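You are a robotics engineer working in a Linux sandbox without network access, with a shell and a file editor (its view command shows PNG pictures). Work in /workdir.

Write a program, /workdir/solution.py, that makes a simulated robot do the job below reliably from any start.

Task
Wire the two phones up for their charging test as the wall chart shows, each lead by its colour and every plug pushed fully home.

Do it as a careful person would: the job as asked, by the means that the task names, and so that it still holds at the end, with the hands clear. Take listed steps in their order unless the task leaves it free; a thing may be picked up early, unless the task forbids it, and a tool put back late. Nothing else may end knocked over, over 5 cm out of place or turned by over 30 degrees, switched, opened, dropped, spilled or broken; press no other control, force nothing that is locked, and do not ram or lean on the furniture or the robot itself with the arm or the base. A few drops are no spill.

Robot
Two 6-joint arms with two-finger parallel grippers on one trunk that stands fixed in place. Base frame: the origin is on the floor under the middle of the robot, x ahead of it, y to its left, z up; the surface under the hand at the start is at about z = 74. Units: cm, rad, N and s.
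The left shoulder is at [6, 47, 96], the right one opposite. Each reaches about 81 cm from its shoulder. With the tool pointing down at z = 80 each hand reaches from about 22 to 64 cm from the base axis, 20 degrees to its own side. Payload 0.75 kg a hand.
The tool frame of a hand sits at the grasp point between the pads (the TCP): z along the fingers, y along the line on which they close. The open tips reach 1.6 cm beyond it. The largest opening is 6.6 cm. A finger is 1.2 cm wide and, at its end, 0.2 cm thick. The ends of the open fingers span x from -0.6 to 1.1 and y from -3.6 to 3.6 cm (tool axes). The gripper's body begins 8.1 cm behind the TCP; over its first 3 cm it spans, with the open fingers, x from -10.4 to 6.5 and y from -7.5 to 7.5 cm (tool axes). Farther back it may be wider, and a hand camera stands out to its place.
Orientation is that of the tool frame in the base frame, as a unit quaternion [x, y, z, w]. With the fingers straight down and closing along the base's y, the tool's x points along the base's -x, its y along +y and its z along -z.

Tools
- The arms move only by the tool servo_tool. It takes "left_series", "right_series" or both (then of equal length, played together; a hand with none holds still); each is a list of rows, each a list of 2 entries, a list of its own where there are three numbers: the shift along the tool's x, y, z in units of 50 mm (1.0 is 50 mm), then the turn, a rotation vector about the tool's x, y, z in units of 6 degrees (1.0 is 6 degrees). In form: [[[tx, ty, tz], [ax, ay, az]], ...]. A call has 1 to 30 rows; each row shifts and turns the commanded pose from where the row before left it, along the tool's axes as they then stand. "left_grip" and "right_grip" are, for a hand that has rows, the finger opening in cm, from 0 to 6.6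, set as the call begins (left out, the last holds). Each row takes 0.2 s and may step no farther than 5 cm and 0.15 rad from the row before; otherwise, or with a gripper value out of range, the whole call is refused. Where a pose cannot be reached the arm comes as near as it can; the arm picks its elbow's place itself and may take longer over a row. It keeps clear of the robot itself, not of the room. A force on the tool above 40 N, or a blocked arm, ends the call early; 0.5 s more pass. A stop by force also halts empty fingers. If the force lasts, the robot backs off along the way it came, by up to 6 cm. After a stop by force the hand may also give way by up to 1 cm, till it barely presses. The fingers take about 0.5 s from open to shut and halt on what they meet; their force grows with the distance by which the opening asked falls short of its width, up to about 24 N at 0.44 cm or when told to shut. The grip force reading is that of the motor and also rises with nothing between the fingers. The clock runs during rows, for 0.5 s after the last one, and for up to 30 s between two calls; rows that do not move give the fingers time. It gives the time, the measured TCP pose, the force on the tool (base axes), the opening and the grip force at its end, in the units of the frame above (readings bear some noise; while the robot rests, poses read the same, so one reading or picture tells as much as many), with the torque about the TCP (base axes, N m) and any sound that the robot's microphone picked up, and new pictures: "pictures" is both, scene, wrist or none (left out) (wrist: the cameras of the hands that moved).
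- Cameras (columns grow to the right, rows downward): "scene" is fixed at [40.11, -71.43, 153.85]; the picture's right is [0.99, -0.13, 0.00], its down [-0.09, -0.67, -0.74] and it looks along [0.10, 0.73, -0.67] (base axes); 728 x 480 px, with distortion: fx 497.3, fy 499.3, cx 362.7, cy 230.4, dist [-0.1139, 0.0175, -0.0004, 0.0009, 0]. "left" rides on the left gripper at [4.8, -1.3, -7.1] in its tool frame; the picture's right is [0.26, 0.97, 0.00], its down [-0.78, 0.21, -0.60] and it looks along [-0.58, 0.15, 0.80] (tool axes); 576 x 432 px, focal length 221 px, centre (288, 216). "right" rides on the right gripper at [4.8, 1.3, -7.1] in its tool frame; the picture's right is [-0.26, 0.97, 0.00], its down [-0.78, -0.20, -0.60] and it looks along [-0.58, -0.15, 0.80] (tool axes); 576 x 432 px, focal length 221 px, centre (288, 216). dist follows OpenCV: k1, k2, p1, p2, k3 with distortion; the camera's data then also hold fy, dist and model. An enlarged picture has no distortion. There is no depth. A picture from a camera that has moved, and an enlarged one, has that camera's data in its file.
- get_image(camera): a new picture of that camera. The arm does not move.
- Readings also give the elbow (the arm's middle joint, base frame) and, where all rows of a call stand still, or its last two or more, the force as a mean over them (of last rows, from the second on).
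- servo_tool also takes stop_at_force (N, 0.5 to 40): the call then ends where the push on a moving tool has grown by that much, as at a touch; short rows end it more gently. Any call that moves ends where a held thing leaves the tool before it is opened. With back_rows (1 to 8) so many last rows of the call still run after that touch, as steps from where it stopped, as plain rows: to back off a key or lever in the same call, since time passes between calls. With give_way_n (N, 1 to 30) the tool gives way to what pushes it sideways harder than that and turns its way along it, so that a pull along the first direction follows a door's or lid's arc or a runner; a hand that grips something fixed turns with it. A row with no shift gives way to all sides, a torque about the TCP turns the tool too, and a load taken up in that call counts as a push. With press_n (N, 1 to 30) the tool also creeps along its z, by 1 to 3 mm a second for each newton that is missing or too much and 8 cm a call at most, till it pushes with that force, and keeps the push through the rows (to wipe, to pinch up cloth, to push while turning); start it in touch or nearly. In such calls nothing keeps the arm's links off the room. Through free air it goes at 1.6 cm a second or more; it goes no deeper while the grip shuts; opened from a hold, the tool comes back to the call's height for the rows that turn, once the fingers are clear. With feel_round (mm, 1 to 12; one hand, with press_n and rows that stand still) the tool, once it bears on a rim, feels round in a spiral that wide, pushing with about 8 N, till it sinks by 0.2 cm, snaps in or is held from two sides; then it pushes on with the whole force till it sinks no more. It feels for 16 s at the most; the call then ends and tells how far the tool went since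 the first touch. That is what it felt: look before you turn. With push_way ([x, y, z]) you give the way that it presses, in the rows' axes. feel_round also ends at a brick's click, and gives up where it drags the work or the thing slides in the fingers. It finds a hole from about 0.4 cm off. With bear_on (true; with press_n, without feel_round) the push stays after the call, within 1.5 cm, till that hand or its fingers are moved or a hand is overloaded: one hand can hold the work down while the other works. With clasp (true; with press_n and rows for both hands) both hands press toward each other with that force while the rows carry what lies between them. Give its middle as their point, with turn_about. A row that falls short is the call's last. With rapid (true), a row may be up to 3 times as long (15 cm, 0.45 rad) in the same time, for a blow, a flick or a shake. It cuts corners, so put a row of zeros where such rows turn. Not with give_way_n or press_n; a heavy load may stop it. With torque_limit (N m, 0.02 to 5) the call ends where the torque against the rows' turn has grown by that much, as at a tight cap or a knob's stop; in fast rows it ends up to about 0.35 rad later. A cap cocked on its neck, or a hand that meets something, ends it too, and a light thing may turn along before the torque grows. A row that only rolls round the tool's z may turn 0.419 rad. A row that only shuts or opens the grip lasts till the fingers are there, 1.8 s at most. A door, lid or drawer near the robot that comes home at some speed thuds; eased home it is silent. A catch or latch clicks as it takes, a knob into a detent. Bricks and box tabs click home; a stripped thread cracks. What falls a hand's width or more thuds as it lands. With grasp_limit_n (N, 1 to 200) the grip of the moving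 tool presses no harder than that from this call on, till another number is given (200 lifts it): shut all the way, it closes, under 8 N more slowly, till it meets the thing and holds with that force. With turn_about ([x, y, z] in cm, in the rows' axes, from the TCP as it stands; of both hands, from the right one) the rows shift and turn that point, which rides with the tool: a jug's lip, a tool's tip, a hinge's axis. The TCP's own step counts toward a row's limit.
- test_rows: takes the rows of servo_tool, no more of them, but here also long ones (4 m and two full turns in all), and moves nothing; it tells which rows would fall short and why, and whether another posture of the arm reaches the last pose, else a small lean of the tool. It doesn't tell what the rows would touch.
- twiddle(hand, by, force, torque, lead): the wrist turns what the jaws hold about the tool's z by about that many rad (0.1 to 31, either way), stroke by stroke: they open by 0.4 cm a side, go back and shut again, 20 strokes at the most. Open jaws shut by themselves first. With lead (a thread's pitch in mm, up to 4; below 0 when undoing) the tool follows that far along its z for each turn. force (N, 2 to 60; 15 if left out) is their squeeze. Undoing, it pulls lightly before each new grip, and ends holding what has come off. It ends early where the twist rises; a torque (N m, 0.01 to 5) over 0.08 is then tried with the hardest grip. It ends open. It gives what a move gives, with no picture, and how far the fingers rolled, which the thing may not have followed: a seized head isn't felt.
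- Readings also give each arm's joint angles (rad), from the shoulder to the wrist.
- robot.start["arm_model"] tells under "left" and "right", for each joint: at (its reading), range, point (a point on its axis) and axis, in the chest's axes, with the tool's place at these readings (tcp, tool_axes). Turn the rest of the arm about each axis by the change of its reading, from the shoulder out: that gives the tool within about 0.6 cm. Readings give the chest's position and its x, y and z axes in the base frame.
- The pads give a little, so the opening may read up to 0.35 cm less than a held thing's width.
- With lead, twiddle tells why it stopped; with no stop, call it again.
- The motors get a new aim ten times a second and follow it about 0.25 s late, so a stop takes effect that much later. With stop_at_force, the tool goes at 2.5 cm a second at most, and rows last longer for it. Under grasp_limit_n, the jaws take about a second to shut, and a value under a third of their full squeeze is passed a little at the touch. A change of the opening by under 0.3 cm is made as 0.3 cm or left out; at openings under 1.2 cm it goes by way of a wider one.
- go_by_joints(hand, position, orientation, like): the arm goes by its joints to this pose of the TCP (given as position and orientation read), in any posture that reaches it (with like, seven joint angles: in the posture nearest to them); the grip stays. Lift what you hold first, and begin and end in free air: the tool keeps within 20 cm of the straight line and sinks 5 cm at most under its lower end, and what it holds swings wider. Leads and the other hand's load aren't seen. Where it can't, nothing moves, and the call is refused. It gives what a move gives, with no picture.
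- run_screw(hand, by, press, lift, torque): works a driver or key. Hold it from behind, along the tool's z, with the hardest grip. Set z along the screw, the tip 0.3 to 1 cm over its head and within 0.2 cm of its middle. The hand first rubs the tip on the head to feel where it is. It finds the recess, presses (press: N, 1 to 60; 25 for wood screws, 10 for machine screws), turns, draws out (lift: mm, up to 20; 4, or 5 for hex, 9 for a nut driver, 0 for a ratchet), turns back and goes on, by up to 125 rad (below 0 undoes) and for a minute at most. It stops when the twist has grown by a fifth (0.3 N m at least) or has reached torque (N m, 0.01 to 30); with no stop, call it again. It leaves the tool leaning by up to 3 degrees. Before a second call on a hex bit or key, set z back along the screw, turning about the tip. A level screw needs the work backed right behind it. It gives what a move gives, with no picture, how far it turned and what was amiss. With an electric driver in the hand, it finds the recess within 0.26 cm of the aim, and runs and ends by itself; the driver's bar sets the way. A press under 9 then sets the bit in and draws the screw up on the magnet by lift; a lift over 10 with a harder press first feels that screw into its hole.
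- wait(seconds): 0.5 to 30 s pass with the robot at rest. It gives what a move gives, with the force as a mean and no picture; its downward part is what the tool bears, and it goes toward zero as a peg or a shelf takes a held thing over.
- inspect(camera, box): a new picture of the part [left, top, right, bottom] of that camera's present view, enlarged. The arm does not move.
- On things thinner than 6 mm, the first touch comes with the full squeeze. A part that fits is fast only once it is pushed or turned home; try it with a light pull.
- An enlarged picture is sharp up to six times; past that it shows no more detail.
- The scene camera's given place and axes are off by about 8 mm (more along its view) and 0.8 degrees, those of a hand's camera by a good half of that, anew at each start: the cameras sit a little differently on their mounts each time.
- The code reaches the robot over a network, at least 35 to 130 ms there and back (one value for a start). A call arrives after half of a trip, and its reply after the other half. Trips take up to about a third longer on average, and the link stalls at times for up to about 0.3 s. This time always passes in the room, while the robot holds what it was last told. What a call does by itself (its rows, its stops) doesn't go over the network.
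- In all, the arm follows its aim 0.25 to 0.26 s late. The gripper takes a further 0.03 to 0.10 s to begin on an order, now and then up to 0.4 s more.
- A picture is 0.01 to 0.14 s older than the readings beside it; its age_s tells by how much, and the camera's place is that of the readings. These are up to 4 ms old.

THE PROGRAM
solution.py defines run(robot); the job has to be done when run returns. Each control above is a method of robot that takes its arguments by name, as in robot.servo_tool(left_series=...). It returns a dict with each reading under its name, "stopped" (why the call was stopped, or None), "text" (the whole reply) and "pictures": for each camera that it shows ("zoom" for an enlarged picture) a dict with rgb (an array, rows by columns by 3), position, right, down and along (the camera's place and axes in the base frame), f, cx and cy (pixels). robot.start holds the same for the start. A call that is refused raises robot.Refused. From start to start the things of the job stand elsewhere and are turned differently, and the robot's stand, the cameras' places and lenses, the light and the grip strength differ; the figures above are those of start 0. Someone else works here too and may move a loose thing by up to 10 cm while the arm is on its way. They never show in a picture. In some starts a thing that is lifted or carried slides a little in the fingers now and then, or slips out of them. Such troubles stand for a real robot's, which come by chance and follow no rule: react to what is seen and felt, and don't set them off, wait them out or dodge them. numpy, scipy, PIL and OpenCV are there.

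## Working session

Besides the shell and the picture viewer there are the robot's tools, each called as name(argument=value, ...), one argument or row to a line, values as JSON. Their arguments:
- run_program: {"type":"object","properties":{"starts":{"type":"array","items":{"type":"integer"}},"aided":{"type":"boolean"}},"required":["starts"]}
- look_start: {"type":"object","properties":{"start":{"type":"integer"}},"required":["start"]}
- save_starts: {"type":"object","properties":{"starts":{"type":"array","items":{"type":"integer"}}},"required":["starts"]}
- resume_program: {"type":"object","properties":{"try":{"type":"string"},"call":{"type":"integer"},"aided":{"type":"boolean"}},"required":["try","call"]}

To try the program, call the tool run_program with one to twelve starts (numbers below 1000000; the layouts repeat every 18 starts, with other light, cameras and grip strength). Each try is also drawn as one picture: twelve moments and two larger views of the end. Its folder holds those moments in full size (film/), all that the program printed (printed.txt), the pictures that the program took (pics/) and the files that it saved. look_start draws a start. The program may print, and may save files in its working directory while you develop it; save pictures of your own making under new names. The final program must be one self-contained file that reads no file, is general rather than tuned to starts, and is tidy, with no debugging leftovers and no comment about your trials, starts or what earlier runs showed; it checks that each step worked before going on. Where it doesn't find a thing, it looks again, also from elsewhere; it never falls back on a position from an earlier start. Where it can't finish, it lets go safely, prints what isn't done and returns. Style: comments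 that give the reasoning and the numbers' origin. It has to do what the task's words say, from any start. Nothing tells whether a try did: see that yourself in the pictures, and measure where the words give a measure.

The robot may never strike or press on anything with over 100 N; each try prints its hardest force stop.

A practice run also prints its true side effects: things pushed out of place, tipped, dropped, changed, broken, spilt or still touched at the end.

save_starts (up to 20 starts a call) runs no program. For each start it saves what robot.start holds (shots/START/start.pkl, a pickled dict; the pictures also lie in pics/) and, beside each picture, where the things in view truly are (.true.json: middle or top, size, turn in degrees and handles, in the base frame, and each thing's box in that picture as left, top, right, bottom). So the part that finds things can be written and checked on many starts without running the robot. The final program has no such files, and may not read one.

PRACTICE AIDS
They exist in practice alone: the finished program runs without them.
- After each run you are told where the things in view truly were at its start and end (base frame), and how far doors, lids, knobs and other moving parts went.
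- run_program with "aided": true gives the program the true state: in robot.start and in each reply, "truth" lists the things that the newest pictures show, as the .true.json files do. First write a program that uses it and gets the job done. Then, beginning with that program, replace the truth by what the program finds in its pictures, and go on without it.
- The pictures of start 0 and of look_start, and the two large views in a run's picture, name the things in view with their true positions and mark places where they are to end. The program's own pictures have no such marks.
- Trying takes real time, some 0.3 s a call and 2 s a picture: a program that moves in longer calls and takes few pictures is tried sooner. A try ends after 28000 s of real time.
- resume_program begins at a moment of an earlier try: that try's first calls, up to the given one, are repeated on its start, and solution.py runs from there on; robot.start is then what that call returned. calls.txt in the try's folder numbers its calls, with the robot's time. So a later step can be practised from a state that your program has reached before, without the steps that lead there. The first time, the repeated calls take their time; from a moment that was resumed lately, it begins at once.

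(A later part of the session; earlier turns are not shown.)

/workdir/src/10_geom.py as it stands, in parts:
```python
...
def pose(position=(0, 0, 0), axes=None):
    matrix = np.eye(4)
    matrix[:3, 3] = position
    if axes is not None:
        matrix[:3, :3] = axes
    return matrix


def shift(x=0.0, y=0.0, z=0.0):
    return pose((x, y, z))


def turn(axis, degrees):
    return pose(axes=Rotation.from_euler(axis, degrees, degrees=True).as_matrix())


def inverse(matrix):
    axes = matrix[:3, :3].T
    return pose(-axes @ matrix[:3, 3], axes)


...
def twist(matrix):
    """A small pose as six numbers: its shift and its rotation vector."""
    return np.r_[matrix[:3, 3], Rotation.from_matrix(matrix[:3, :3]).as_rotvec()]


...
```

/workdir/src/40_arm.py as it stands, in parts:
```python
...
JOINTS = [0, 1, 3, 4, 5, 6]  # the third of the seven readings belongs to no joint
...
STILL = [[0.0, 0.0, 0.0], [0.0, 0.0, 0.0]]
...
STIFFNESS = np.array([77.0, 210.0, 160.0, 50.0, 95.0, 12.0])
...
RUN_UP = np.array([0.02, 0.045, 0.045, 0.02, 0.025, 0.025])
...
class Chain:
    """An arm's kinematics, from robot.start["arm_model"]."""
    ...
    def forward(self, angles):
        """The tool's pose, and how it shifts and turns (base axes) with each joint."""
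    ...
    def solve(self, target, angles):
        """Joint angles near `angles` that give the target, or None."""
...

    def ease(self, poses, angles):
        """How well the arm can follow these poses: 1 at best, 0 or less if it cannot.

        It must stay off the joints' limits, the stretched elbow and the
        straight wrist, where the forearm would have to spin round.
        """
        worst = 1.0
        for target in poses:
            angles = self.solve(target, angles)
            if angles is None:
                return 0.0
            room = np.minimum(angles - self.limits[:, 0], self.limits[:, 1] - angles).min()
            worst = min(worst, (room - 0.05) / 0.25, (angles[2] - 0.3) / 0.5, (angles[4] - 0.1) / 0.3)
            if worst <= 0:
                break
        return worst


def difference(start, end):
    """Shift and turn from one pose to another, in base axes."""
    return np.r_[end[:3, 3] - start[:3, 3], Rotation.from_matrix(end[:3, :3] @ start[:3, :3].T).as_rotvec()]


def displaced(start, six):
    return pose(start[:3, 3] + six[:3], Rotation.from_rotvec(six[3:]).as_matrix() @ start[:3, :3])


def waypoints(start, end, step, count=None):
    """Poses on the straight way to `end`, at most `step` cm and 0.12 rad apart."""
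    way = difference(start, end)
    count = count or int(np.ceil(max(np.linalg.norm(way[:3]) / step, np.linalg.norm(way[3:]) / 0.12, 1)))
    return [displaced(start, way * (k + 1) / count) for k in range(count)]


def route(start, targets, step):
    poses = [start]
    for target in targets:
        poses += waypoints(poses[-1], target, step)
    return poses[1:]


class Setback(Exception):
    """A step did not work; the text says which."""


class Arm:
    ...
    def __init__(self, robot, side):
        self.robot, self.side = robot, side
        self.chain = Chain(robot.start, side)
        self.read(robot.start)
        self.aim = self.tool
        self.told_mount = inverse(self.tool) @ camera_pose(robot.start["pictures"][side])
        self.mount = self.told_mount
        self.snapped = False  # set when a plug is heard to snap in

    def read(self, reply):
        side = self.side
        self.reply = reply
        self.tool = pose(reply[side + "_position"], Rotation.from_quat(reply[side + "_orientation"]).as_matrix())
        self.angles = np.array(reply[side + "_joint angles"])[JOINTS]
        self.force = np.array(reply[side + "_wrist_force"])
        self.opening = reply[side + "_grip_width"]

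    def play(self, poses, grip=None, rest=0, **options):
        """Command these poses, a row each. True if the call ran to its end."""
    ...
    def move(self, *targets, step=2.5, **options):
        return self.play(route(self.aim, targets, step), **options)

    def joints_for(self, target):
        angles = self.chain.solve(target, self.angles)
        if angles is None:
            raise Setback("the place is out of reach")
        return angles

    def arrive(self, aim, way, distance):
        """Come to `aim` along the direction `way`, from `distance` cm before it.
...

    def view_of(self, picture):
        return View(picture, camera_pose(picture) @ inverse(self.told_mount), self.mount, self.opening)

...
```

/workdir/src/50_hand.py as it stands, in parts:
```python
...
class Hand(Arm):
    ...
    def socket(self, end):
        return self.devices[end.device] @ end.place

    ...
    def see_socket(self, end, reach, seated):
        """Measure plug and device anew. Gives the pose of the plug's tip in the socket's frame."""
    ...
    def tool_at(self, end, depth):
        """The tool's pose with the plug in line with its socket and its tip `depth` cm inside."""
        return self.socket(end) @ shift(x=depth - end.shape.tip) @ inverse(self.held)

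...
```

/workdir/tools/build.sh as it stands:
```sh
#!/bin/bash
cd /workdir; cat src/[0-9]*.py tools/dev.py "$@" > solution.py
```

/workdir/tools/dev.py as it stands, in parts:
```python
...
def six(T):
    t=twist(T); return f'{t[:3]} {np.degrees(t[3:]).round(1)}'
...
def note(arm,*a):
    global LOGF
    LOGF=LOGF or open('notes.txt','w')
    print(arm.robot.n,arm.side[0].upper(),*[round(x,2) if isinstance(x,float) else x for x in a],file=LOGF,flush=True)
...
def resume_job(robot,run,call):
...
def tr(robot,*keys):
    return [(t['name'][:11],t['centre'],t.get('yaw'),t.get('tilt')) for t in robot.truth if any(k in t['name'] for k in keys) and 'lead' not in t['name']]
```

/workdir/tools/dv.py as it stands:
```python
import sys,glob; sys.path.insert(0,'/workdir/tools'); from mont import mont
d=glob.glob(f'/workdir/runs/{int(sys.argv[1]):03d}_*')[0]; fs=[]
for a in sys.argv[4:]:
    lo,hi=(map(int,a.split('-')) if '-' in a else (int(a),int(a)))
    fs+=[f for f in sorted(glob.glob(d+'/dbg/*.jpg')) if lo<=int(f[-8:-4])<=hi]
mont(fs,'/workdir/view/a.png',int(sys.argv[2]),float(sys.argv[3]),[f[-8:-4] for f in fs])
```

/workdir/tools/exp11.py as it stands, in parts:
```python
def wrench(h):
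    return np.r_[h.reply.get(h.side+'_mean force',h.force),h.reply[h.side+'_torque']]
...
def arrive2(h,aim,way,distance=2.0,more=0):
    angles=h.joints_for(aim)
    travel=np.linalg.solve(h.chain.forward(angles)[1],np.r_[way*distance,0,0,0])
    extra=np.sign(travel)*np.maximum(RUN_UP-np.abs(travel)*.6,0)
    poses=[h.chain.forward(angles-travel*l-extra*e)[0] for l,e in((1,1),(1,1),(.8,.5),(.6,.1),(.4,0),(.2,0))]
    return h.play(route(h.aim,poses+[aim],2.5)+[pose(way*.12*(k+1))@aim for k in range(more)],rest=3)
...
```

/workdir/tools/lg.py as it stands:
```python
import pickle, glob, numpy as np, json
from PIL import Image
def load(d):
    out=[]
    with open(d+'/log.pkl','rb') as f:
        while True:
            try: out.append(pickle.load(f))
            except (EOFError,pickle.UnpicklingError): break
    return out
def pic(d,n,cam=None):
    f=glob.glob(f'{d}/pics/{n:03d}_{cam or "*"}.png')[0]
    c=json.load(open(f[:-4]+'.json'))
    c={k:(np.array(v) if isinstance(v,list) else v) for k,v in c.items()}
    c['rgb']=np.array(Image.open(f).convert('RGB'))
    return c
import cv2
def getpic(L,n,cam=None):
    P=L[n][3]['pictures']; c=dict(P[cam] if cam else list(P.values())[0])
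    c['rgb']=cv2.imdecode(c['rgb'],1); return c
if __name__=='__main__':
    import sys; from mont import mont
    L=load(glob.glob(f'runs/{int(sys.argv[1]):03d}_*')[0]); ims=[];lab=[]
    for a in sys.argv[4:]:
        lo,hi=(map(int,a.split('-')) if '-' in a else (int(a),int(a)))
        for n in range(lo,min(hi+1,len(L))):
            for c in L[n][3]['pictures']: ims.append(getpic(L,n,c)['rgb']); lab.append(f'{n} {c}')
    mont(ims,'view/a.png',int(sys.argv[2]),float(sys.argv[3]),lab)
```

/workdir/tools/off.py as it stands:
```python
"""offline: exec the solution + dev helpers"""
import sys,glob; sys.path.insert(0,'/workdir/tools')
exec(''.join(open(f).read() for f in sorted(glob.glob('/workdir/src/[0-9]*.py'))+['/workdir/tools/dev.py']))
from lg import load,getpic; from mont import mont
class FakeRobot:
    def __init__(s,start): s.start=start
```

View /workdir/view/a.png

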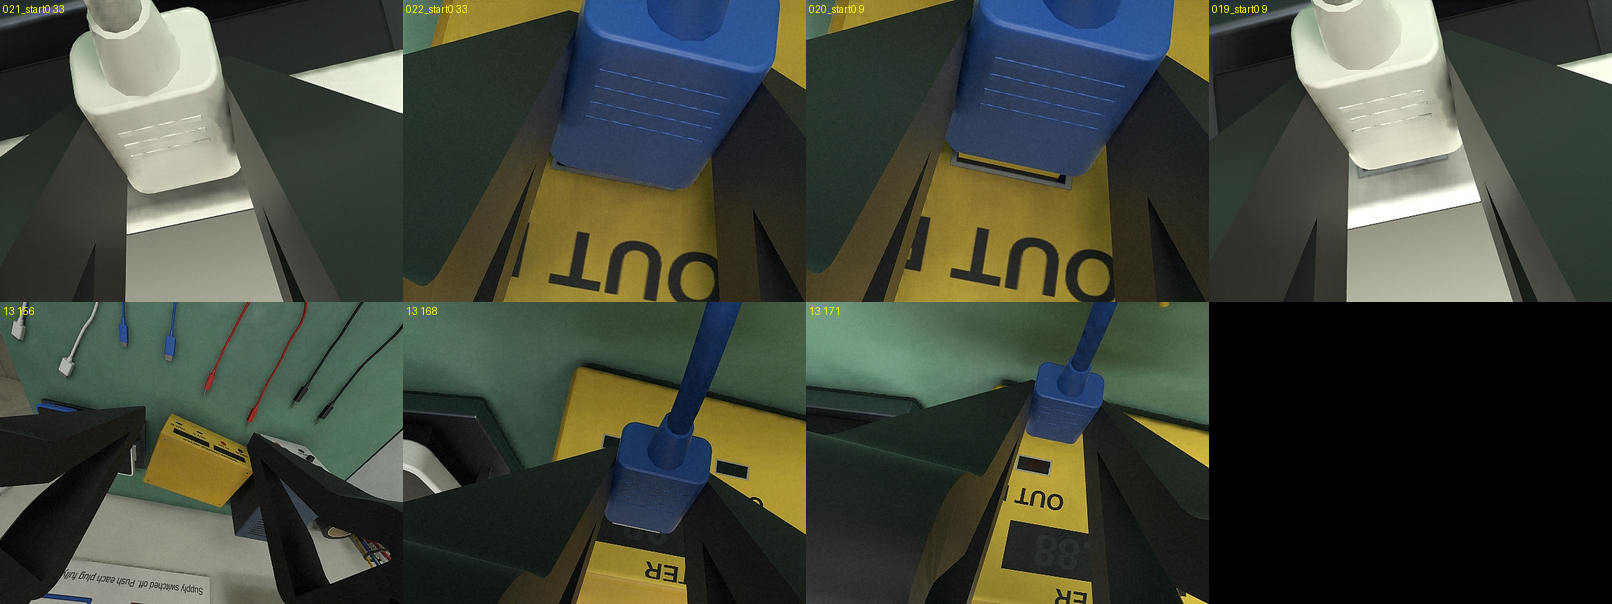

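```bash
cd /workdir
cat > tools/exp12.py <<'EOF'
exec(open('/workdir/tools/exp11.py').read().split('def trial')[0])
def bear2(h,drag,point,force,wig):
    angles=h.joints_for(h.aim); tool,rates=h.chain.forward(h.joints_for(h.tool)); rates=rates.copy(); rates[:3]/=100
    want=np.r_[force,np.cross((point-tool[:3,3])/100,force)]
    dq=(rates.T@(want-h.last)+0.6*rates.T@(h.last+wrench(h)-drag))/STIFFNESS; h.last=want
    aim=h.chain.forward(angles+dq)[0]
    if wig==1: P=[aim@turn('z',3),aim@turn('z',-3),aim@turn('z',3),aim@turn('z',-3),aim]
    elif wig==2:
        c=shift(*point); P=[c@turn('z',a)@turn('y',b)@inverse(c)@aim for a,b in((2,0),(0,2),(-2,0),(0,-2))]+[aim]
    else: P=[aim]
    return h.play(route(h.aim,P,1.0),rest=3)
def trial(robot,job,h,end,keys):
  for wig in(1,2,0,1,2,0):
    A=h.socket(end)[:3,:3]; s=np.array([-h.sign*.75,-.66]); o=-.17*s; O=pose(A@(0,*o))
    for k in range(5):
        aim=displaced(h.aim,difference(h.tool,O@h.tool_at(end,-.45))); arrive2(h,aim,A[:,0]); t=h.see_socket(end,.5,[])
        if k and np.hypot(*(t[1:3,3]-o))<.13: break
    drag=wrench(h); base=displaced(h.aim,0.7*difference(h.tool,O@h.tool_at(end,-.45)))
    arrive2(h,pose(A@(.45,0,0))@base,A[:,0],more=6); f=A.T@(wrench(h)-drag)[:3]; t=h.see_socket(end,.3,[])
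    print('WIG',wig,k,six(t),f.round(1)); h.snapped=False; h.last=drag-wrench(h); out=''
    if t[1:3,3]@s>.25: continue
    for F in (6,8,10,11,12,13,14,15,16,17):
        side=A@(0,*(-2*s)) if t[0,3]<.25 else 0
        ok=bear2(h,drag,(h.tool@h.held@shift(x=end.shape.tip))[:3,3],F*A[:,0]+side,wig); w=wrench(h)-drag; t=h.see_socket(end,.3,[])
        out+=f' | {F}: {t[0,3]:.2f} {(A.T@w[:3]).round().astype(int)}'
        if h.snapped or not ok: break
    print(out,h.snapped,six(t),tr(robot,*keys)[-1:]); out=''
    for F in (0,-4,-7,-9,-11,-13,-15):
        ok=bear2(h,drag*0,(h.tool@h.held@shift(x=end.shape.tip))[:3,3],F*A[:,0],0); t=h.see_socket(end,.6,[]); out+=f' {F}: {t[0,3]:.2f}'
        if t[0,3]<.2: break
    print('  pull',out)
    h.move(pose(-1.5*A[:,0])@h.tool,rest=2); h.see_socket(end,.8,[])
def run(robot):
    robot,job=resume_job(robot,13,264); h=job.hands[1]; trial(robot,job,h,job.ends[7],('holder',))
EOF
tools/build.sh tools/exp12.py
```

```text
(no output)
```

resume_program(
  try="013_start0",
  call=264,
  aided=true,
)

```text
start 0: the program crashed; ended at 521 s after 76 calls; force stops 0; side effects: ct white lead b is still touched; picture: runs/023_start0/film.png
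truly, at the start (base frame, cm): red lead middle [30.4, 6.1, 74.3]; red banana plug middle [41.2, 12.4, 74.5], turned -79.0 degrees; red banana plug middle [42.8, 4.6, 74.5], turned -79.0 degrees; black lead middle [30.4, 30.5, 74.3]; black banana plug middle [42.8, 31.3, 74.5], turned -105.0 degrees; black banana plug middle [40.7, 23.6, 74.5], turned -105.0 degrees; blue lead middle [27.3, -7.2, 74.2]; blue wide usb plug middle [38.7, -3.1, 74.5], turned -90.0 degrees; blue small usb plug middle [38.8, -11.1, 74.4], turned -90.0 degrees; white lead middle [34.9, -19.7, 74.2]; white wide usb plug middle [46.7, -22.2, 74.5], turned -121.0 degrees; white small usb plug middle [42.6, -29.1, 74.4], turned -121.0 degrees; charge meter middle [58.0, 5.5, 78.8], turned -90.0 degrees; bench supply middle [60.4, 25.3, 81.5], turned -92.0 degrees; phone holder middle [61.3, -17.6, 76.3], turned -89.0 degrees
truly, at the end (base frame, cm): red lead middle [33.6, 12.5, 74.3]; red banana plug middle [47.3, 15.9, 74.5], turned -92.0 degrees; red banana plug middle [43.0, 5.1, 74.5], turned -100.0 degrees; black lead middle [30.1, 28.4, 74.3]; black banana plug middle [42.8, 30.6, 74.5], turned -92.0 degrees; black banana plug middle [40.8, 23.4, 74.5], turned -95.0 degrees; blue lead middle [24.2, -2.1, 74.2]; blue wide usb plug middle [37.3, -3.0, 74.5], turned -103.0 degrees; blue small usb plug middle [33.1, -5.3, 74.4], turned -85.0 degrees; white lead middle [39.5, -10.4, 75.1]; white wide usb plug middle [44.7, -18.4, 74.5], turned -157.0 degrees; white small usb plug middle [51.5, -10.3, 77.5], turned -92.0 degrees; phone holder middle [61.6, -17.5, 76.3], turned -91.0 degrees; charge meter middle [60.0, 6.7, 78.8], turned -100.0 degrees; bench supply middle [60.3, 25.3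, 81.5], turned -92.0 degrees
WIG 1 2 [ 0.08  0.29 -0.04] [-0.   1.   0.5] [-6.7 -2.1  2.1]
 | 6: 0.09 [-6  2  0] | 8: 0.08 [-9  1 -2] | 10: 0.09 [-10   2  -1] | 11: 0.09 [-11   2  -1] | 12: 0.10 [-13   1  -1] | 13: 0.08 [-13   2   0] | 14: 0.08 [-13   2  -1] | 15: 0.09 [-14   2   0] | 16: 0.14 [-13   3  -3] | 17: 0.17 [-12   3  -5] False [0.17 0.37 0.24] [-1.   0.5  4.8] [('phone holde', [61.5, -17.5, 76.3], -91.0, 0)]
  pull  0: 0.09
WIG 2 1 [ 0.14  0.36 -0.09] [-0.2  0.7  0.9] [-7.1 -2.4  1.7]
WIG 0 1 [0.16 0.11 0.15] [-0.4  0.2  0.3] [-7.6 -3.3  4.3]
 | 6: 0.21 [-4  3 -2] | 8: 0.28 [-7  1 -3] | 10: 0.28 [-8  1 -1] | 11: 0.35 [-9  1  0] | 12: 0.38 [-12  -1   0] | 13: 0.43 [-12   1  -1] | 14: 0.48 [-14   1   0] | 15: 0.74 [-10   3  -2] True [ 0.74 -0.05  0.13] [-0.3  0.6 -0.5] [('phone holde', [61.6, -17.5, 76.3], -91.0, 0)]
  pull  0: 0.75 -4: 0.73 -7: 0.73 -9: 0.64 -11: 0.60 -13: -2.41
Traceback (most recent call last):
  File "solution.py", line 1450, in run
    robot,job=resume_job(robot,13,264); h=job.hands[1]; trial(robot,job,h,job.ends[7],('holder',))
                                                        ~~~~~^^^^^^^^^^^^^^^^^^^^^^^^^^^^^^^^^^^^^
  File "solution.py", line 1432, in trial
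    aim=displaced(h.aim,difference(h.tool,O@h.tool_at(end,-.45))); arrive2(h,aim,A[:,0]); t=h.see_socket(end,.5,[])
                                                                                            ~~~~~~~~~~~~^^^^^^^^^^^
  File "solution.py", line 1026, in see_socket
    raise Setback("the device is not where it was")
<run_path>.Setback: the device is not where it was
```

```bash
cd /workdir; python3 - <<'EOF'
s=open('tools/exp12.py').read()
s=s[:s.index('def trial')]+'''
def trial(robot,job,h,end,keys):
  for wig,D in((1,0),(2,0),(0,3),(0,0),(1,3),(2,3),(0,0)):
    A=h.socket(end)[:3,:3]; s=np.array([-h.sign*.75,-.66]); n=np.array([-h.sign*.66,.75])
    for p in (0,-.1,.1,0,-.1,.1):
        o=-.28*s+p*n; O=pose(A@(0,*o))
        for k in range(5):
            aim=displaced(h.aim,difference(h.tool,O@h.tool_at(end,-.45))); arrive2(h,aim,A[:,0]); t0=h.see_socket(end,.5,[])
            if np.hypot(*(t0[1:3,3]-o))<.13 and abs(t0[0,3]+.45)<.2: break
        drag=wrench(h)
        h.play([pose(A[:,0]*.13*(j+1))@h.aim for j in range(int((0.8-t0[0,3])/.13))],rest=3); f=A.T@(wrench(h)-drag)[:3]; t=h.see_socket(end,.3,[])
        print('  sweep',p,k,t0[:3,3],'->',t[:3,3],f.round(1))
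        if t[1:3,3]@s<.18: break
    h.snapped=False; h.last=drag-wrench(h); out=f'WIG {wig} D {D}'
    for F in (6,8,10,11,12,13,14,15,16,17):
        side=A@(0,*(-2*s)) if t[0,3]<.25 else A@(0,0,-D)
        ok=bear2(h,drag,(h.tool@h.held@shift(x=end.shape.tip))[:3,3],F*A[:,0]+side,wig); w=wrench(h)-drag; t=h.see_socket(end,.3,[])
        out+=f' | {F}: {t[0,3]:.2f} {(A.T@w[:3]).round().astype(int)}'
        if h.snapped or not ok or (F>=11 and t[0,3]<.2): break
    print(out,h.snapped,six(t),tr(robot,*keys)[-1:]); out=''
    for F in (0,-5,-9,-11,-12,-13,-14,-15):
        x=h.tool[0,3]
        ok=bear2(h,drag*0,(h.tool@h.held@shift(x=end.shape.tip))[:3,3],F*A[:,0],0)
        if h.tool[0,3]<x-.5 or t[0,3]<.3: break
    print('  pull',F)
    h.move(h.tool_at(end,-3),rest=2); h.arrive(h.tool_at(end,-2),A[:,0],2.); h.see_socket(end,1.4,[])
def run(robot):
    robot,job=resume_job(robot,13,264); h=job.hands[1]; trial(robot,job,h,job.ends[7],('holder',))
'''
open('tools/exp12.py','w').write(s)
EOF
tools/build.sh tools/exp12.py
```

```text
(no output)
```

resume_program(
  try="013_start0",
  call=264,
  aided=true,
)

```text
start 0: the program crashed; ended at 431 s after 0 calls; force stops 0; side effects: ct white lead b is still touched; picture: runs/024_start0/film.png
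truly, at the start (base frame, cm): red lead middle [30.4, 6.1, 74.3]; red banana plug middle [41.2, 12.4, 74.5], turned -79.0 degrees; red banana plug middle [42.8, 4.6, 74.5], turned -79.0 degrees; black lead middle [30.4, 30.5, 74.3]; black banana plug middle [42.8, 31.3, 74.5], turned -105.0 degrees; black banana plug middle [40.7, 23.6, 74.5], turned -105.0 degrees; blue lead middle [27.3, -7.2, 74.2]; blue wide usb plug middle [38.7, -3.1, 74.5], turned -90.0 degrees; blue small usb plug middle [38.8, -11.1, 74.4], turned -90.0 degrees; white lead middle [34.9, -19.7, 74.2]; white wide usb plug middle [46.7, -22.2, 74.5], turned -121.0 degrees; white small usb plug middle [42.6, -29.1, 74.4], turned -121.0 degrees; charge meter middle [58.0, 5.5, 78.8], turned -90.0 degrees; bench supply middle [60.4, 25.3, 81.5], turned -92.0 degrees; phone holder middle [61.3, -17.6, 76.3], turned -89.0 degrees
truly, at the end (base frame, cm): red lead middle [33.6, 12.5, 74.3]; red banana plug middle [47.3, 15.9, 74.5], turned -92.0 degrees; red banana plug middle [43.0, 5.1, 74.5], turned -100.0 degrees; black lead middle [30.1, 28.4, 74.3]; black banana plug middle [42.8, 30.6, 74.5], turned -92.0 degrees; black banana plug middle [40.8, 23.4, 74.5], turned -95.0 degrees; blue lead middle [24.2, -2.1, 74.2]; blue wide usb plug middle [37.3, -3.0, 74.5], turned -103.0 degrees; blue small usb plug middle [33.1, -5.3, 74.4], turned -84.0 degrees; white lead middle [38.7, -11.0, 75.3]; white wide usb plug middle [44.1, -19.0, 74.5], turned -159.0 degrees; white small usb plug middle [50.2, -12.1, 78.3], turned -90.0 degrees; phone holder middle [61.3, -17.6, 76.3], turned -89.0 degrees; charge meter middle [60.0, 6.7, 78.8], turned -100.0 degrees; bench supply middle [60.3, 25.3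, 81.5], turned -92.0 degrees
Traceback (most recent call last):
  File "solution.py", line 1417
    exec(open('/workdir/tools/exp11.py').read().split('
                                                      ^
SyntaxError: unterminated string literal (detected at line 1417)
```

```bash
cd /workdir; python3 - <<'EOF'
s=open('tools/exp12.py').read()
head=open('tools/exp11.py').read().split('def trial')[0]+'''def bear2(h,drag,point,force,wig):
    angles=h.joints_for(h.aim); tool,rates=h.chain.forward(h.joints_for(h.tool)); rates=rates.copy(); rates[:3]/=100
    want=np.r_[force,np.cross((point-tool[:3,3])/100,force)]
    dq=(rates.T@(want-h.last)+0.6*rates.T@(h.last+wrench(h)-drag))/STIFFNESS; h.last=want
    aim=h.chain.forward(angles+dq)[0]
    if wig==1: P=[aim@turn('z',3),aim@turn('z',-3),aim@turn('z',3),aim@turn('z',-3),aim]
    elif wig==2:
        c=shift(*point); P=[c@turn('z',a)@turn('y',b)@inverse(c)@aim for a,b in((2,0),(0,2),(-2,0),(0,-2))]+[aim]
    else: P=[aim]
    return h.play(route(h.aim,P,1.0),rest=3)
'''
open('tools/exp12.py','w').write(head+s[s.index('def trial(robot'):])
EOF
tools/build.sh tools/exp12.py; python3 -m py_compile solution.py && echo ok; echo 'python3 -m py_compile solution.py' >> tools/build.sh
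```

```text
ok
```

resume_program(
  try="013_start0",
  call=264,
  aided=true,
)

```text
start 0: the program crashed; ended at 474 s after 31 calls; force stops 0; side effects: ct white lead b is still touched; picture: runs/025_start0/film.png
truly, at the start (base frame, cm): red lead middle [30.4, 6.1, 74.3]; red banana plug middle [41.2, 12.4, 74.5], turned -79.0 degrees; red banana plug middle [42.8, 4.6, 74.5], turned -79.0 degrees; black lead middle [30.4, 30.5, 74.3]; black banana plug middle [42.8, 31.3, 74.5], turned -105.0 degrees; black banana plug middle [40.7, 23.6, 74.5], turned -105.0 degrees; blue lead middle [27.3, -7.2, 74.2]; blue wide usb plug middle [38.7, -3.1, 74.5], turned -90.0 degrees; blue small usb plug middle [38.8, -11.1, 74.4], turned -90.0 degrees; white lead middle [34.9, -19.7, 74.2]; white wide usb plug middle [46.7, -22.2, 74.5], turned -121.0 degrees; white small usb plug middle [42.6, -29.1, 74.4], turned -121.0 degrees; charge meter middle [58.0, 5.5, 78.8], turned -90.0 degrees; bench supply middle [60.4, 25.3, 81.5], turned -92.0 degrees; phone holder middle [61.3, -17.6, 76.3], turned -89.0 degrees
truly, at the end (base frame, cm): red lead middle [33.6, 12.5, 74.3]; red banana plug middle [47.3, 15.9, 74.5], turned -92.0 degrees; red banana plug middle [43.0, 5.1, 74.5], turned -100.0 degrees; black lead middle [30.1, 28.4, 74.3]; black banana plug middle [42.8, 30.6, 74.5], turned -92.0 degrees; black banana plug middle [40.8, 23.4, 74.5], turned -95.0 degrees; blue lead middle [24.2, -2.1, 74.2]; blue wide usb plug middle [37.3, -3.0, 74.5], turned -103.0 degrees; blue small usb plug middle [33.1, -5.3, 74.4], turned -85.0 degrees; white lead middle [40.3, -10.7, 74.9]; white wide usb plug middle [44.8, -18.7, 74.5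], turned -163.0 degrees; white small usb plug middle [52.2, -12.0, 76.9], turned -89.0 degrees; phone holder middle [61.3, -17.6, 76.3], turned -89.0 degrees; charge meter middle [60.0, 6.7, 78.8], turned -100.0 degrees; bench supply middle [60.3, 25.3, 81.5], turned -92.0 degrees
  sweep 0 2 [-0.44 -0.19  0.22] -> [0.11 0.09 0.03] [-7.8 -3.5  3.1]
WIG 1 D 0 | 6: 0.21 [-6  0 -1] | 8: 0.28 [-5  4 -2] | 10: 0.34 [-11   0  -1] | 11: 0.40 [-9  2  0] | 12: 0.42 [-12   0  -1] | 13: 0.73 [-6  3 -4] True [ 0.73 -0.04  0.04] [-0.8  0.2  1.5] [('phone holde', [61.3, -17.6, 76.3], -89.0, 0)]
  pull -13
Traceback (most recent call last):
  File "solution.py", line 1465, in run
    robot,job=resume_job(robot,13,264); h=job.hands[1]; trial(robot,job,h,job.ends[7],('holder',))
                                                        ~~~~~^^^^^^^^^^^^^^^^^^^^^^^^^^^^^^^^^^^^^
  File "solution.py", line 1445, in trial
    aim=displaced(h.aim,difference(h.tool,O@h.tool_at(end,-.45))); arrive2(h,aim,A[:,0]); t0=h.see_socket(end,.5,[])
                                                                                             ~~~~~~~~~~~~^^^^^^^^^^^
  File "solution.py", line 1026, in see_socket
    raise Setback("the device is not where it was")
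<run_path>.Setback: the device is not where it was
```

```bash
cd /workdir; tail -4 runs/025_start0/notes.txt; python3 tools/dv.py 25 3 0.9 19-31
```

```text
   [26] ['heard: pop']
29 R held change [ 0.06 -0.01 -0.01] [-0.7  0.  -0.3] 0.77 30 1.2
29 R tip [-6.39  5.7   0.86] [-0.1  0.1  5.3] 0.88 21 0
31 R socket lost 0.4 16
```

View /workdir/view/a.png

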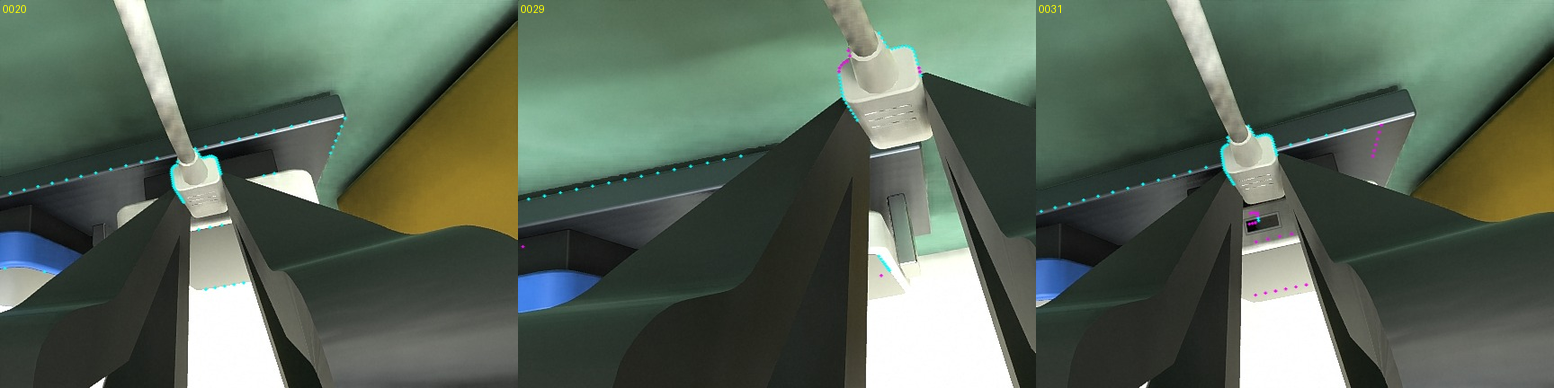

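```bash
cd /workdir
cp -r src old/src_025
python3 - <<'EOF'
exec(open('/workdir/tools/off.py').read())
import scipy; print(scipy.__version__)
d='/workdir/runs/013_start0'; L=load(d)
S={}
f=open(d+'/states.pkl','rb')
while True:
    try: n,hs,homes=pickle.load(f); S[n]=hs
    except EOFError: break
print(L[5][3].keys()); print(L[5][3]['text'])
ch=[Chain(L[0][3],s) for s in('left','right')]
print(ch[0].limits, ch[0].points, ch[0].axes)
out=[]
for n,name,kw,r in L:
    if name=='servo_tool' and n in S and n<45 or n in(94,95):
        for i,s in enumerate(('left','right')):
            if s+'_series' in kw:
                st=S[n][i]; q=ch[i].solve(st['tool'],st['angles']); T,J=ch[i].forward(q); J=J.copy(); J[:3]/=100
                w=np.r_[r.get(s+'_mean force',r[s+'_wrist_force']),r[s+'_torque']]
                sp=ch[i].forward(q-J.T@w/STIFFNESS)[0]
                print(n,s[0],'aim-tool',difference(st['tool'],st['aim'])[:3],'aim-sprung',difference(sp,st['aim'])[:3],w[:3],(q-st['angles']).round(3))
EOF
```

```text
1.16.1
dict_keys(['stopped', 'text', 'clock', 'left_position', 'left_orientation', 'left_wrist_force', 'left_mean force', 'left_torque', 'left_grip_width', 'left_grip_force', 'left_joint angles', 'left_elbow', 'right_position', 'right_orientation', 'right_wrist_force', 'right_mean force', 'right_torque', 'right_grip_width', 'right_grip_force', 'right_joint angles', 'right_elbow', "left joints allow a turn about the tool's z of", 'chest position', 'chest axes', 'truth', 'pictures'])
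clock: 11.2
left_position: [36.49, 11.41, 97.66]
left_orientation: [0.0, 0.962, 0.001, 0.274]
left_wrist_force: [-1.5, 4.1, 0.3]
left_mean force: [-1.47, 3.82, -0.36]
left_torque: [-0.03, 0.07, -0.04]
left_grip_width: 6.6
left_grip_force: 0.1
left_joint angles: [1.059, 0.22, 0.0, 1.669, -0.564, 1.04, 1.297]
left_elbow: [11.99, 36.2, 124.0]
right_position: [27.98, -37.74, 103.99]
right_orientation: [0.0, 1.0, 0.006, 0.002]
right_wrist_force: [2.6, 1.6, 1.4]
right_mean force: [2.13, 1.64, 1.08]
right_torque: [0.0, -0.07, -0.05]
right_grip_width: 6.6
right_grip_force: 0.1
right_joint angles: [0.391, -0.401, 0.0, 2.037, 0.009, 1.497, 0.389]
right_elbow: [0.21, -49.42, 125.92]
left joints allow a turn about the tool's z of: [4.363, -1.745]
chest position: [-0.0, -0.0, 96.0]
chest axes: [[1.0, 0.0, 0.0], [0.0, 1.0, 0.0], [0.0, 0.0, 1.0]]
[[-3.05  3.05]
 [-1.82  1.22]
 [ 0.03  3.11]
 [-3.05  3.05]
 [-1.83  2.2 ]
 [-3.05  3.05]] [[  6.    47.    91.2 ]
 [  6.    47.    96.  ]
 [ 13.02  38.45 124.52]
 [ 25.71  22.99 124.61]
 [ 32.06  15.27 124.66]
 [ 31.9   15.43 114.19]] [[ 0.    0.   -1.  ]
 [ 0.77  0.63  0.  ]
 [ 0.77  0.63  0.  ]
 [-0.63  0.77 -0.  ]
 [ 0.77  0.63 -0.  ]
 [ 0.01 -0.02  1.  ]]
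1 l aim-tool [-0.13  0.22  0.11] aim-sprung [0.03 0.03 0.35] [ 1.5 -1.5  2. ] [ 0.  0. -0. -0.  0. -0.]
2 r aim-tool [-0.16  0.03 -0.47] aim-sprung [ 0.02  0.13 -0.1 ] [1.04 0.9  1.74] [ 0.  0.  0. -0.  0. -0.]
4 r aim-tool [-0.06 -0.28 -0.1 ] aim-sprung [ 0.16 -0.1   0.12] [2.2 1.8 1.4] [ 0.  0. -0. -0.  0.  0.]
5 l aim-tool [ 0.04 -0.29 -0.07] aim-sprung [ 0.16  0.26 -0.39] [-1.47  3.82 -0.36] [ 0. -0. -0.  0. -0.  0.]
7 l aim-tool [0.1  0.06 0.03] aim-sprung [-0.24  0.25 -0.26] [-4.65  2.07 -1.41] [-0. -0.  0.  0. -0.  0.]
11 l aim-tool [0. 0. 0.] aim-sprung [0.19 0.05 0.19] [0.5 0.5 1.5] [-0.    0.    0.   -0.01 -0.    0.01]
12 l aim-tool [ 0.58 -0.24  1.1 ] aim-sprung [ 0.34 -0.08  0.63] [ 0.5  0.  -3.8] [-0.  0.  0.  0.  0.  0.]
13 l aim-tool [0.07 0.21 0.38] aim-sprung [0.26 0.11 0.53] [ 2.  -1.1  0.6] [-0. -0.  0. -0. -0. -0.]
14 r aim-tool [0.13 0.22 0.04] aim-sprung [ 0.22 -0.36 -0.33] [-1.84 -4.18 -0.59] [-0. -0.  0.  0. -0. -0.]
16 r aim-tool [-0.01 -0.18 -0.05] aim-sprung [0.19 0.02 0.12] [2.4 2.  0.8] [-0. -0.  0.  0. -0. -0.]
17 l aim-tool [ 0.65 -0.22  0.88] aim-sprung [0.67 0.22 0.56] [-1.45  2.96 -0.38] [ 0. -0.  0. -0. -0.  0.]
19 l aim-tool [0.6  0.24 0.85] aim-sprung [0.21 0.42 0.46] [-5.28  4.17 -1.79] [ 0. -0.  0. -0. -0.  0.]
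23 l aim-tool [0.09 0.03 0.12] aim-sprung [0.28 0.02 0.29] [0.72 0.25 1.29] [ 0.  0. -0.  0.  0.  0.]
25 l aim-tool [ 0.59 -0.39  0.47] aim-sprung [ 0.61 -0.2   0.5 ] [-1.35  1.97  2.61] [-0.    0.    0.   -0.01  0.    0.  ]
27 l aim-tool [ 0.56 -0.4   0.1 ] aim-sprung [ 0.39 -0.04  0.44] [-10.13   6.84  15.13] [ 0.   -0.   -0.    0.   -0.   -0.01]
29 l aim-tool [ 0.16 -0.65  0.09] aim-sprung [ 0.55 -0.18  0.54] [-4.35  5.69 10.06] [-0.  0.  0. -0.  0.  0.]
30 l aim-tool [ 0.48 -0.13  0.92] aim-sprung [ 0.5  -0.14  0.78] [ 2.5  -1.72 -3.96] [-0.   -0.    0.   -0.01 -0.    0.  ]
32 l aim-tool [ 0.57 -0.3   0.78] aim-sprung [0.77 0.24 0.74] [-1.5   3.27  1.6 ] [ 0.  0.  0. -0.  0.  0.]
34 l aim-tool [ 0.77 -0.23  0.69] aim-sprung [1.04 0.49 0.59] [-1.4  3.5  1.8] [ 0.  0. -0.  0.  0. -0.]
35 l aim-tool [0.88 0.03 0.73] aim-sprung [0.82 0.61 0.45] [-2.86  3.52  1.28] [ 0. -0.  0.  0.  0. -0.]
37 l aim-tool [0.9  0.09 0.86] aim-sprung [0.86 0.51 0.71] [-2.96  3.23  1.68] [-0.  0. -0. -0. -0.  0.]
39 l aim-tool [ 0.98 -0.02  0.77] aim-sprung [0.91 0.45 0.56] [-3.    3.32  1.5 ] [-0. -0.  0. -0. -0.  0.]
41 l aim-tool [1.16 0.01 0.98] aim-sprung [0.71 0.48 0.56] [-6.67  5.09  2.75] [-0. -0.  0. -0. -0.  0.]
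42 r aim-tool [-0.19  0.41  0.21] aim-sprung [-0.99  0.3  -0.97] [-8.4 -7.8 -0.2] [ 0. -0.  0. -0. -0.  0.]
43 r aim-tool [-0.8  -0.28 -2.66] aim-sprung [0.31 0.21 1.04] [-3.56 -4.74 12.58] [-0. -0.  0.  0.  0. -0.]
44 r aim-tool [-2.14 -2.11 -7.71] aim-sprung [0.33 0.56 1.2 ] [ 1.13  1.66 24.64] [-0. -0.  0.  0.  0. -0.]
94 l aim-tool [3.27 2.04 2.34] aim-sprung [-0.55  0.12 -0.84] [-20.14  -0.73  -6.62] [ 0. -0. -0. -0. -0.  0.]
95 l aim-tool [0.04 0.02 0.17] aim-sprung [-0.05  0.01 -0.11] [ 2.2 -1.6 -3.3] [-0.  0.  0.  0. -0. -0.]
```

```bash
cd /workdir; python3 - <<'EOF'
s=open('src/40_arm.py').read()

# ---- Chain: canonical posture, glide
a=s.index("    def ease(self, poses, angles):"); b=s.index("def difference(start, end):")
s=s[:a]+'''    def posture(self, target, near):
        """Joint angles for the target with the wrist bent as at the start, or None.

        The same pose can be had with the forearm spun half round and the
        wrist bent the other way. Keeping to one of the two, the wrist never
        has to pass through straight, where the arm cannot follow.
        """
        angles = self.solve(target, near)
        if angles is None:
            return None
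        if angles[4] < 0:
            angles = angles * (1, 1, 1, 1, -1, 1) + (0, 0, 0, np.pi, 0, np.pi)
        return self.solve(target, (angles + np.pi) % (2 * np.pi) - np.pi)

    def ease(self, angles):
        """1 for a posture well off the joints' limits, the stretched elbow and the straight wrist; 0 or less at them."""
        if angles is None:
            return 0.0
        room = np.minimum(angles - self.limits[:, 0], self.limits[:, 1] - angles).min()
        return min(1.0, (room - 0.05) / 0.25, (angles[2] - 0.3) / 0.5, (angles[4] - 0.1) / 0.3)

    def glide(self, start, end, step):
        """Poses between two postures: the TCP goes straight, and the wrist's joints turn evenly."""
        first, last = (self.forward(angles)[0][:3, 3] for angles in (start, end))
        count = int(np.ceil(max(np.linalg.norm(last - first) / step, np.abs(end - start).max() / 0.16)))
        freedom = np.array([1, 1, 1, 0.02, 0.02, 0])
        poses = []
        for share in np.arange(1, count) / max(count, 1):
            angles = start + share * (end - start)
            for _ in range(3):
                tool, rates = self.forward(angles)
                rates = rates[:3] * freedom
                miss = first + share * (last - first) - tool[:3, 3]
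                angles = angles + freedom * (rates.T @ np.linalg.solve(rates @ rates.T + np.eye(3), miss))
            poses.append(self.forward(angles)[0])
        return poses


'''+s[b:]

a=s.index("def waypoints(start"); b=s.index("class Setback")
s=s[:a]+'''def route(start, targets, step):
    """Poses on the straight ways from target to target, at most `step` cm and 0.14 rad apart."""
    poses = [start]
    for target in targets:
        last, way = poses[-1], difference(poses[-1], target)
        count = int(np.ceil(max(np.linalg.norm(way[:3]) / step, np.linalg.norm(way[3:]) / 0.14, 1)))
        poses += [displaced(last, way * (k + 1) / count) for k in range(count)]
    return poses[1:]


'''+s[b:]

a=s.index("        self.snapped = False"); b=s.index("    def view_of(self")
s=s[:a]+'''        self.twin = None  # the other arm
        self.sounds = []

    def read(self, reply):
        side = self.side
        self.tool = pose(reply[side + "_position"], Rotation.from_quat(reply[side + "_orientation"]).as_matrix())
        self.angles = np.array(reply[side + "_joint angles"])[JOINTS]
        self.load = np.r_[reply.get(side + "_mean force", reply[side + "_wrist_force"]), reply[side + "_torque"]]
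        self.opening = reply[side + "_grip_width"]

    def play(self, poses, grip=None, rest=0):
        """Command these poses, and then `rest` rows that stand still. True if it ran to its end."""
        rows, last = [], self.aim
        for target in route(last, poses, 4.5):
            step = twist(inverse(last) @ target)
            rows.append([(step[:3] / 5.0).tolist(), (np.degrees(step[3:]) / 6.0).tolist()])
            last = target
        rows += [STILL] * rest
        options = {} if grip is None else {self.side + "_grip": float(grip)}
        for first in range(0, len(rows), 30):
            try:
                reply = self.robot.servo_tool(**{self.side + "_series": rows[first:first + 30]}, **options)
            except self.robot.Refused as refusal:
                raise Setback(f"a move was refused ({refusal})") from refusal
            self.read(reply)
            self.twin.read(reply)
            self.sounds += [text for text in reply["text"].splitlines() if text.startswith("heard")]
            if reply["stopped"] or "out of reach" in reply["text"]:
                # A stop makes both arms forget their aims.
                self.aim, self.twin.aim = self.tool, self.twin.tool
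                return False
        self.aim = last
        # In free air the tool stays within 1.5 cm of its aim. If not, the reckoning of the aim has slipped.
        if np.linalg.norm(self.load[:3]) < 7:
            pulling = self.sprung(self.tool, -self.load)
            if np.linalg.norm(difference(pulling, self.aim)[:3]) > 2.0:
                note(self, "RESYNC", difference(pulling, self.aim)[:3])  #dev
                self.aim = pulling
        return True

    def move(self, *targets, step=2.5, **options):
        """Go through these poses in straight lines, `step` cm a row."""
        poses, angles = [], self.chain.solve(self.aim, self.angles)
        for target in targets:
            goal = self.chain.posture(target, self.angles if angles is None else angles)
            if angles is None or goal is None:
                poses += route((poses or [self.aim])[-1], [target], step)
            else:
                poses += self.chain.glide(angles, goal, step) + [target]
            angles = goal
        return self.play(poses, **options)

    def joints_for(self, target):
        angles = self.chain.solve(target, self.angles)
        if angles is None:
            raise Setback("the place is out of reach")
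        return angles

    def arrive(self, aim, way, distance):
        """Come to `aim` along the direction `way`, from `distance` cm before it.

        Each joint comes briskly and always from the same side. Its lag is then
        the same each time, to a millimetre at the tool, and so an error that
        was seen after one arrival can be taken off the next aim. Joints that
        the way itself hardly turns get a run-up, which is over by halfway.
        """
        angles = self.joints_for(aim)
        travel = np.linalg.solve(self.chain.forward(angles)[1], np.r_[way * distance, 0, 0, 0])
        extra = np.sign(travel) * np.maximum(RUN_UP - 0.6 * np.abs(travel), 0)
        poses = [self.chain.forward(angles - travel * left - extra * run_up)[0]
                 for left, run_up in ((1, 1), (1, 1), (0.8, 0.5), (0.6, 0.1), (0.4, 0), (0.2, 0))]
        return self.play(route(self.aim, poses + [aim], 2.5), rest=3)

    def sprung(self, aim, wrench):
        """The aim at which the soft joints press with `wrench` (N, N m) more than at `aim`.

        A plain step ahead would press mostly along the arm, not along the step.
        """
        angles = self.chain.solve(aim, self.angles)
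        if angles is None:
            raise Setback("the place is out of reach")
        torques = self.chain.forward(self.angles)[1].T @ (wrench * (0.01, 0.01, 0.01, 1, 1, 1))
        return self.chain.forward(angles + torques / STIFFNESS)[0]

    def wrench(self, point, force):
        """A force at a point, as force and torque about the TCP."""
        return np.r_[force, np.cross(point - self.tool[:3, 3], force) / 100.0]

    def relax(self):
        """Stop pressing, so that the hand does not spring when it comes free."""
        for _ in range(3):
            self.play(route(self.aim, [self.sprung(self.aim, self.load)], 1.5), rest=2)
            if np.linalg.norm(self.load[:3]) < 4:
                break

'''+s[b:]
open('src/40_arm.py','w').write(s)
EOF
grep -n "def rough_plugs" -A 22 src/35_finding.py | head -5; cat tools/t_hold.py | head -30
```

```text
90:def rough_plugs(view, colour, solids):
91-    """Poses (of the body's middle) where a loose plug of that colour may lie, likeliest first.
92-
93-    `solids` are (face planes, pose) of known things: what shows there is no loose plug.
94-    """
exec(open('/workdir/tools/off.py').read())
import json
BALLS=np.array([(0.3,0,0,1.6),(0,0,-4,3.2),(0,-4,-9.6,3.5),(0,4,-9.6,3.5),(-8,0,-10,3.2),(-4,0,-11,3),(4.8,0,-8,2.5),(0,0,-14,3.5),(0,0,-19,3.5)])
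def gap(a,b):
    return (np.linalg.norm(carry(a,BALLS[:,:3])[:,None]-carry(b,BALLS[:,:3]),axis=2)-BALLS[:,3,None]-BALLS[:,3]).min()
def truth_devices(n):
    th=sum((json.load(open(f))['things'] for f in glob.glob(f'/workdir/shots/{n}/pics/*.true.json')),[])
    d={}
    for t in th:
        for k,nm,back in(('meter','charge meter',7),('supply','bench supply',9.3),('holder','phone holder',7.6)):
            if t['name']==nm:
                h=(t['yaw']+90+90)%180-90
                d[k]=upright(*t['centre'][:2],74,h)@shift(x=-back)
    d.setdefault('supply',d['meter']@shift(0,20,0))
    return d
if __name__=='__main__':
  for n in range(18):
    st=pickle.load(open(f'/workdir/shots/{n}/start.pkl','rb')); d=truth_devices(n)
    H=[Hand(FakeRobot(st),s) for s in('left','right')]
    for h in H: h.devices=d
    out=f"{n:2d} m {d['meter'][:2,3].round(0)} {heading(d['meter']):4.0f} "
    for e in wall_chart():
        if e.device!='meter': continue
        out+=' | '+e.socket[-5:]
        for i in (0,1):
            h,o=H[i],H[1-i]
            best=(0,None)
            for p in (44,50,56,62):
                T=h.socket(e)@e.grip(p)
                es=h.chain.ease(route(h.tool,[T],6),h.angles)
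```

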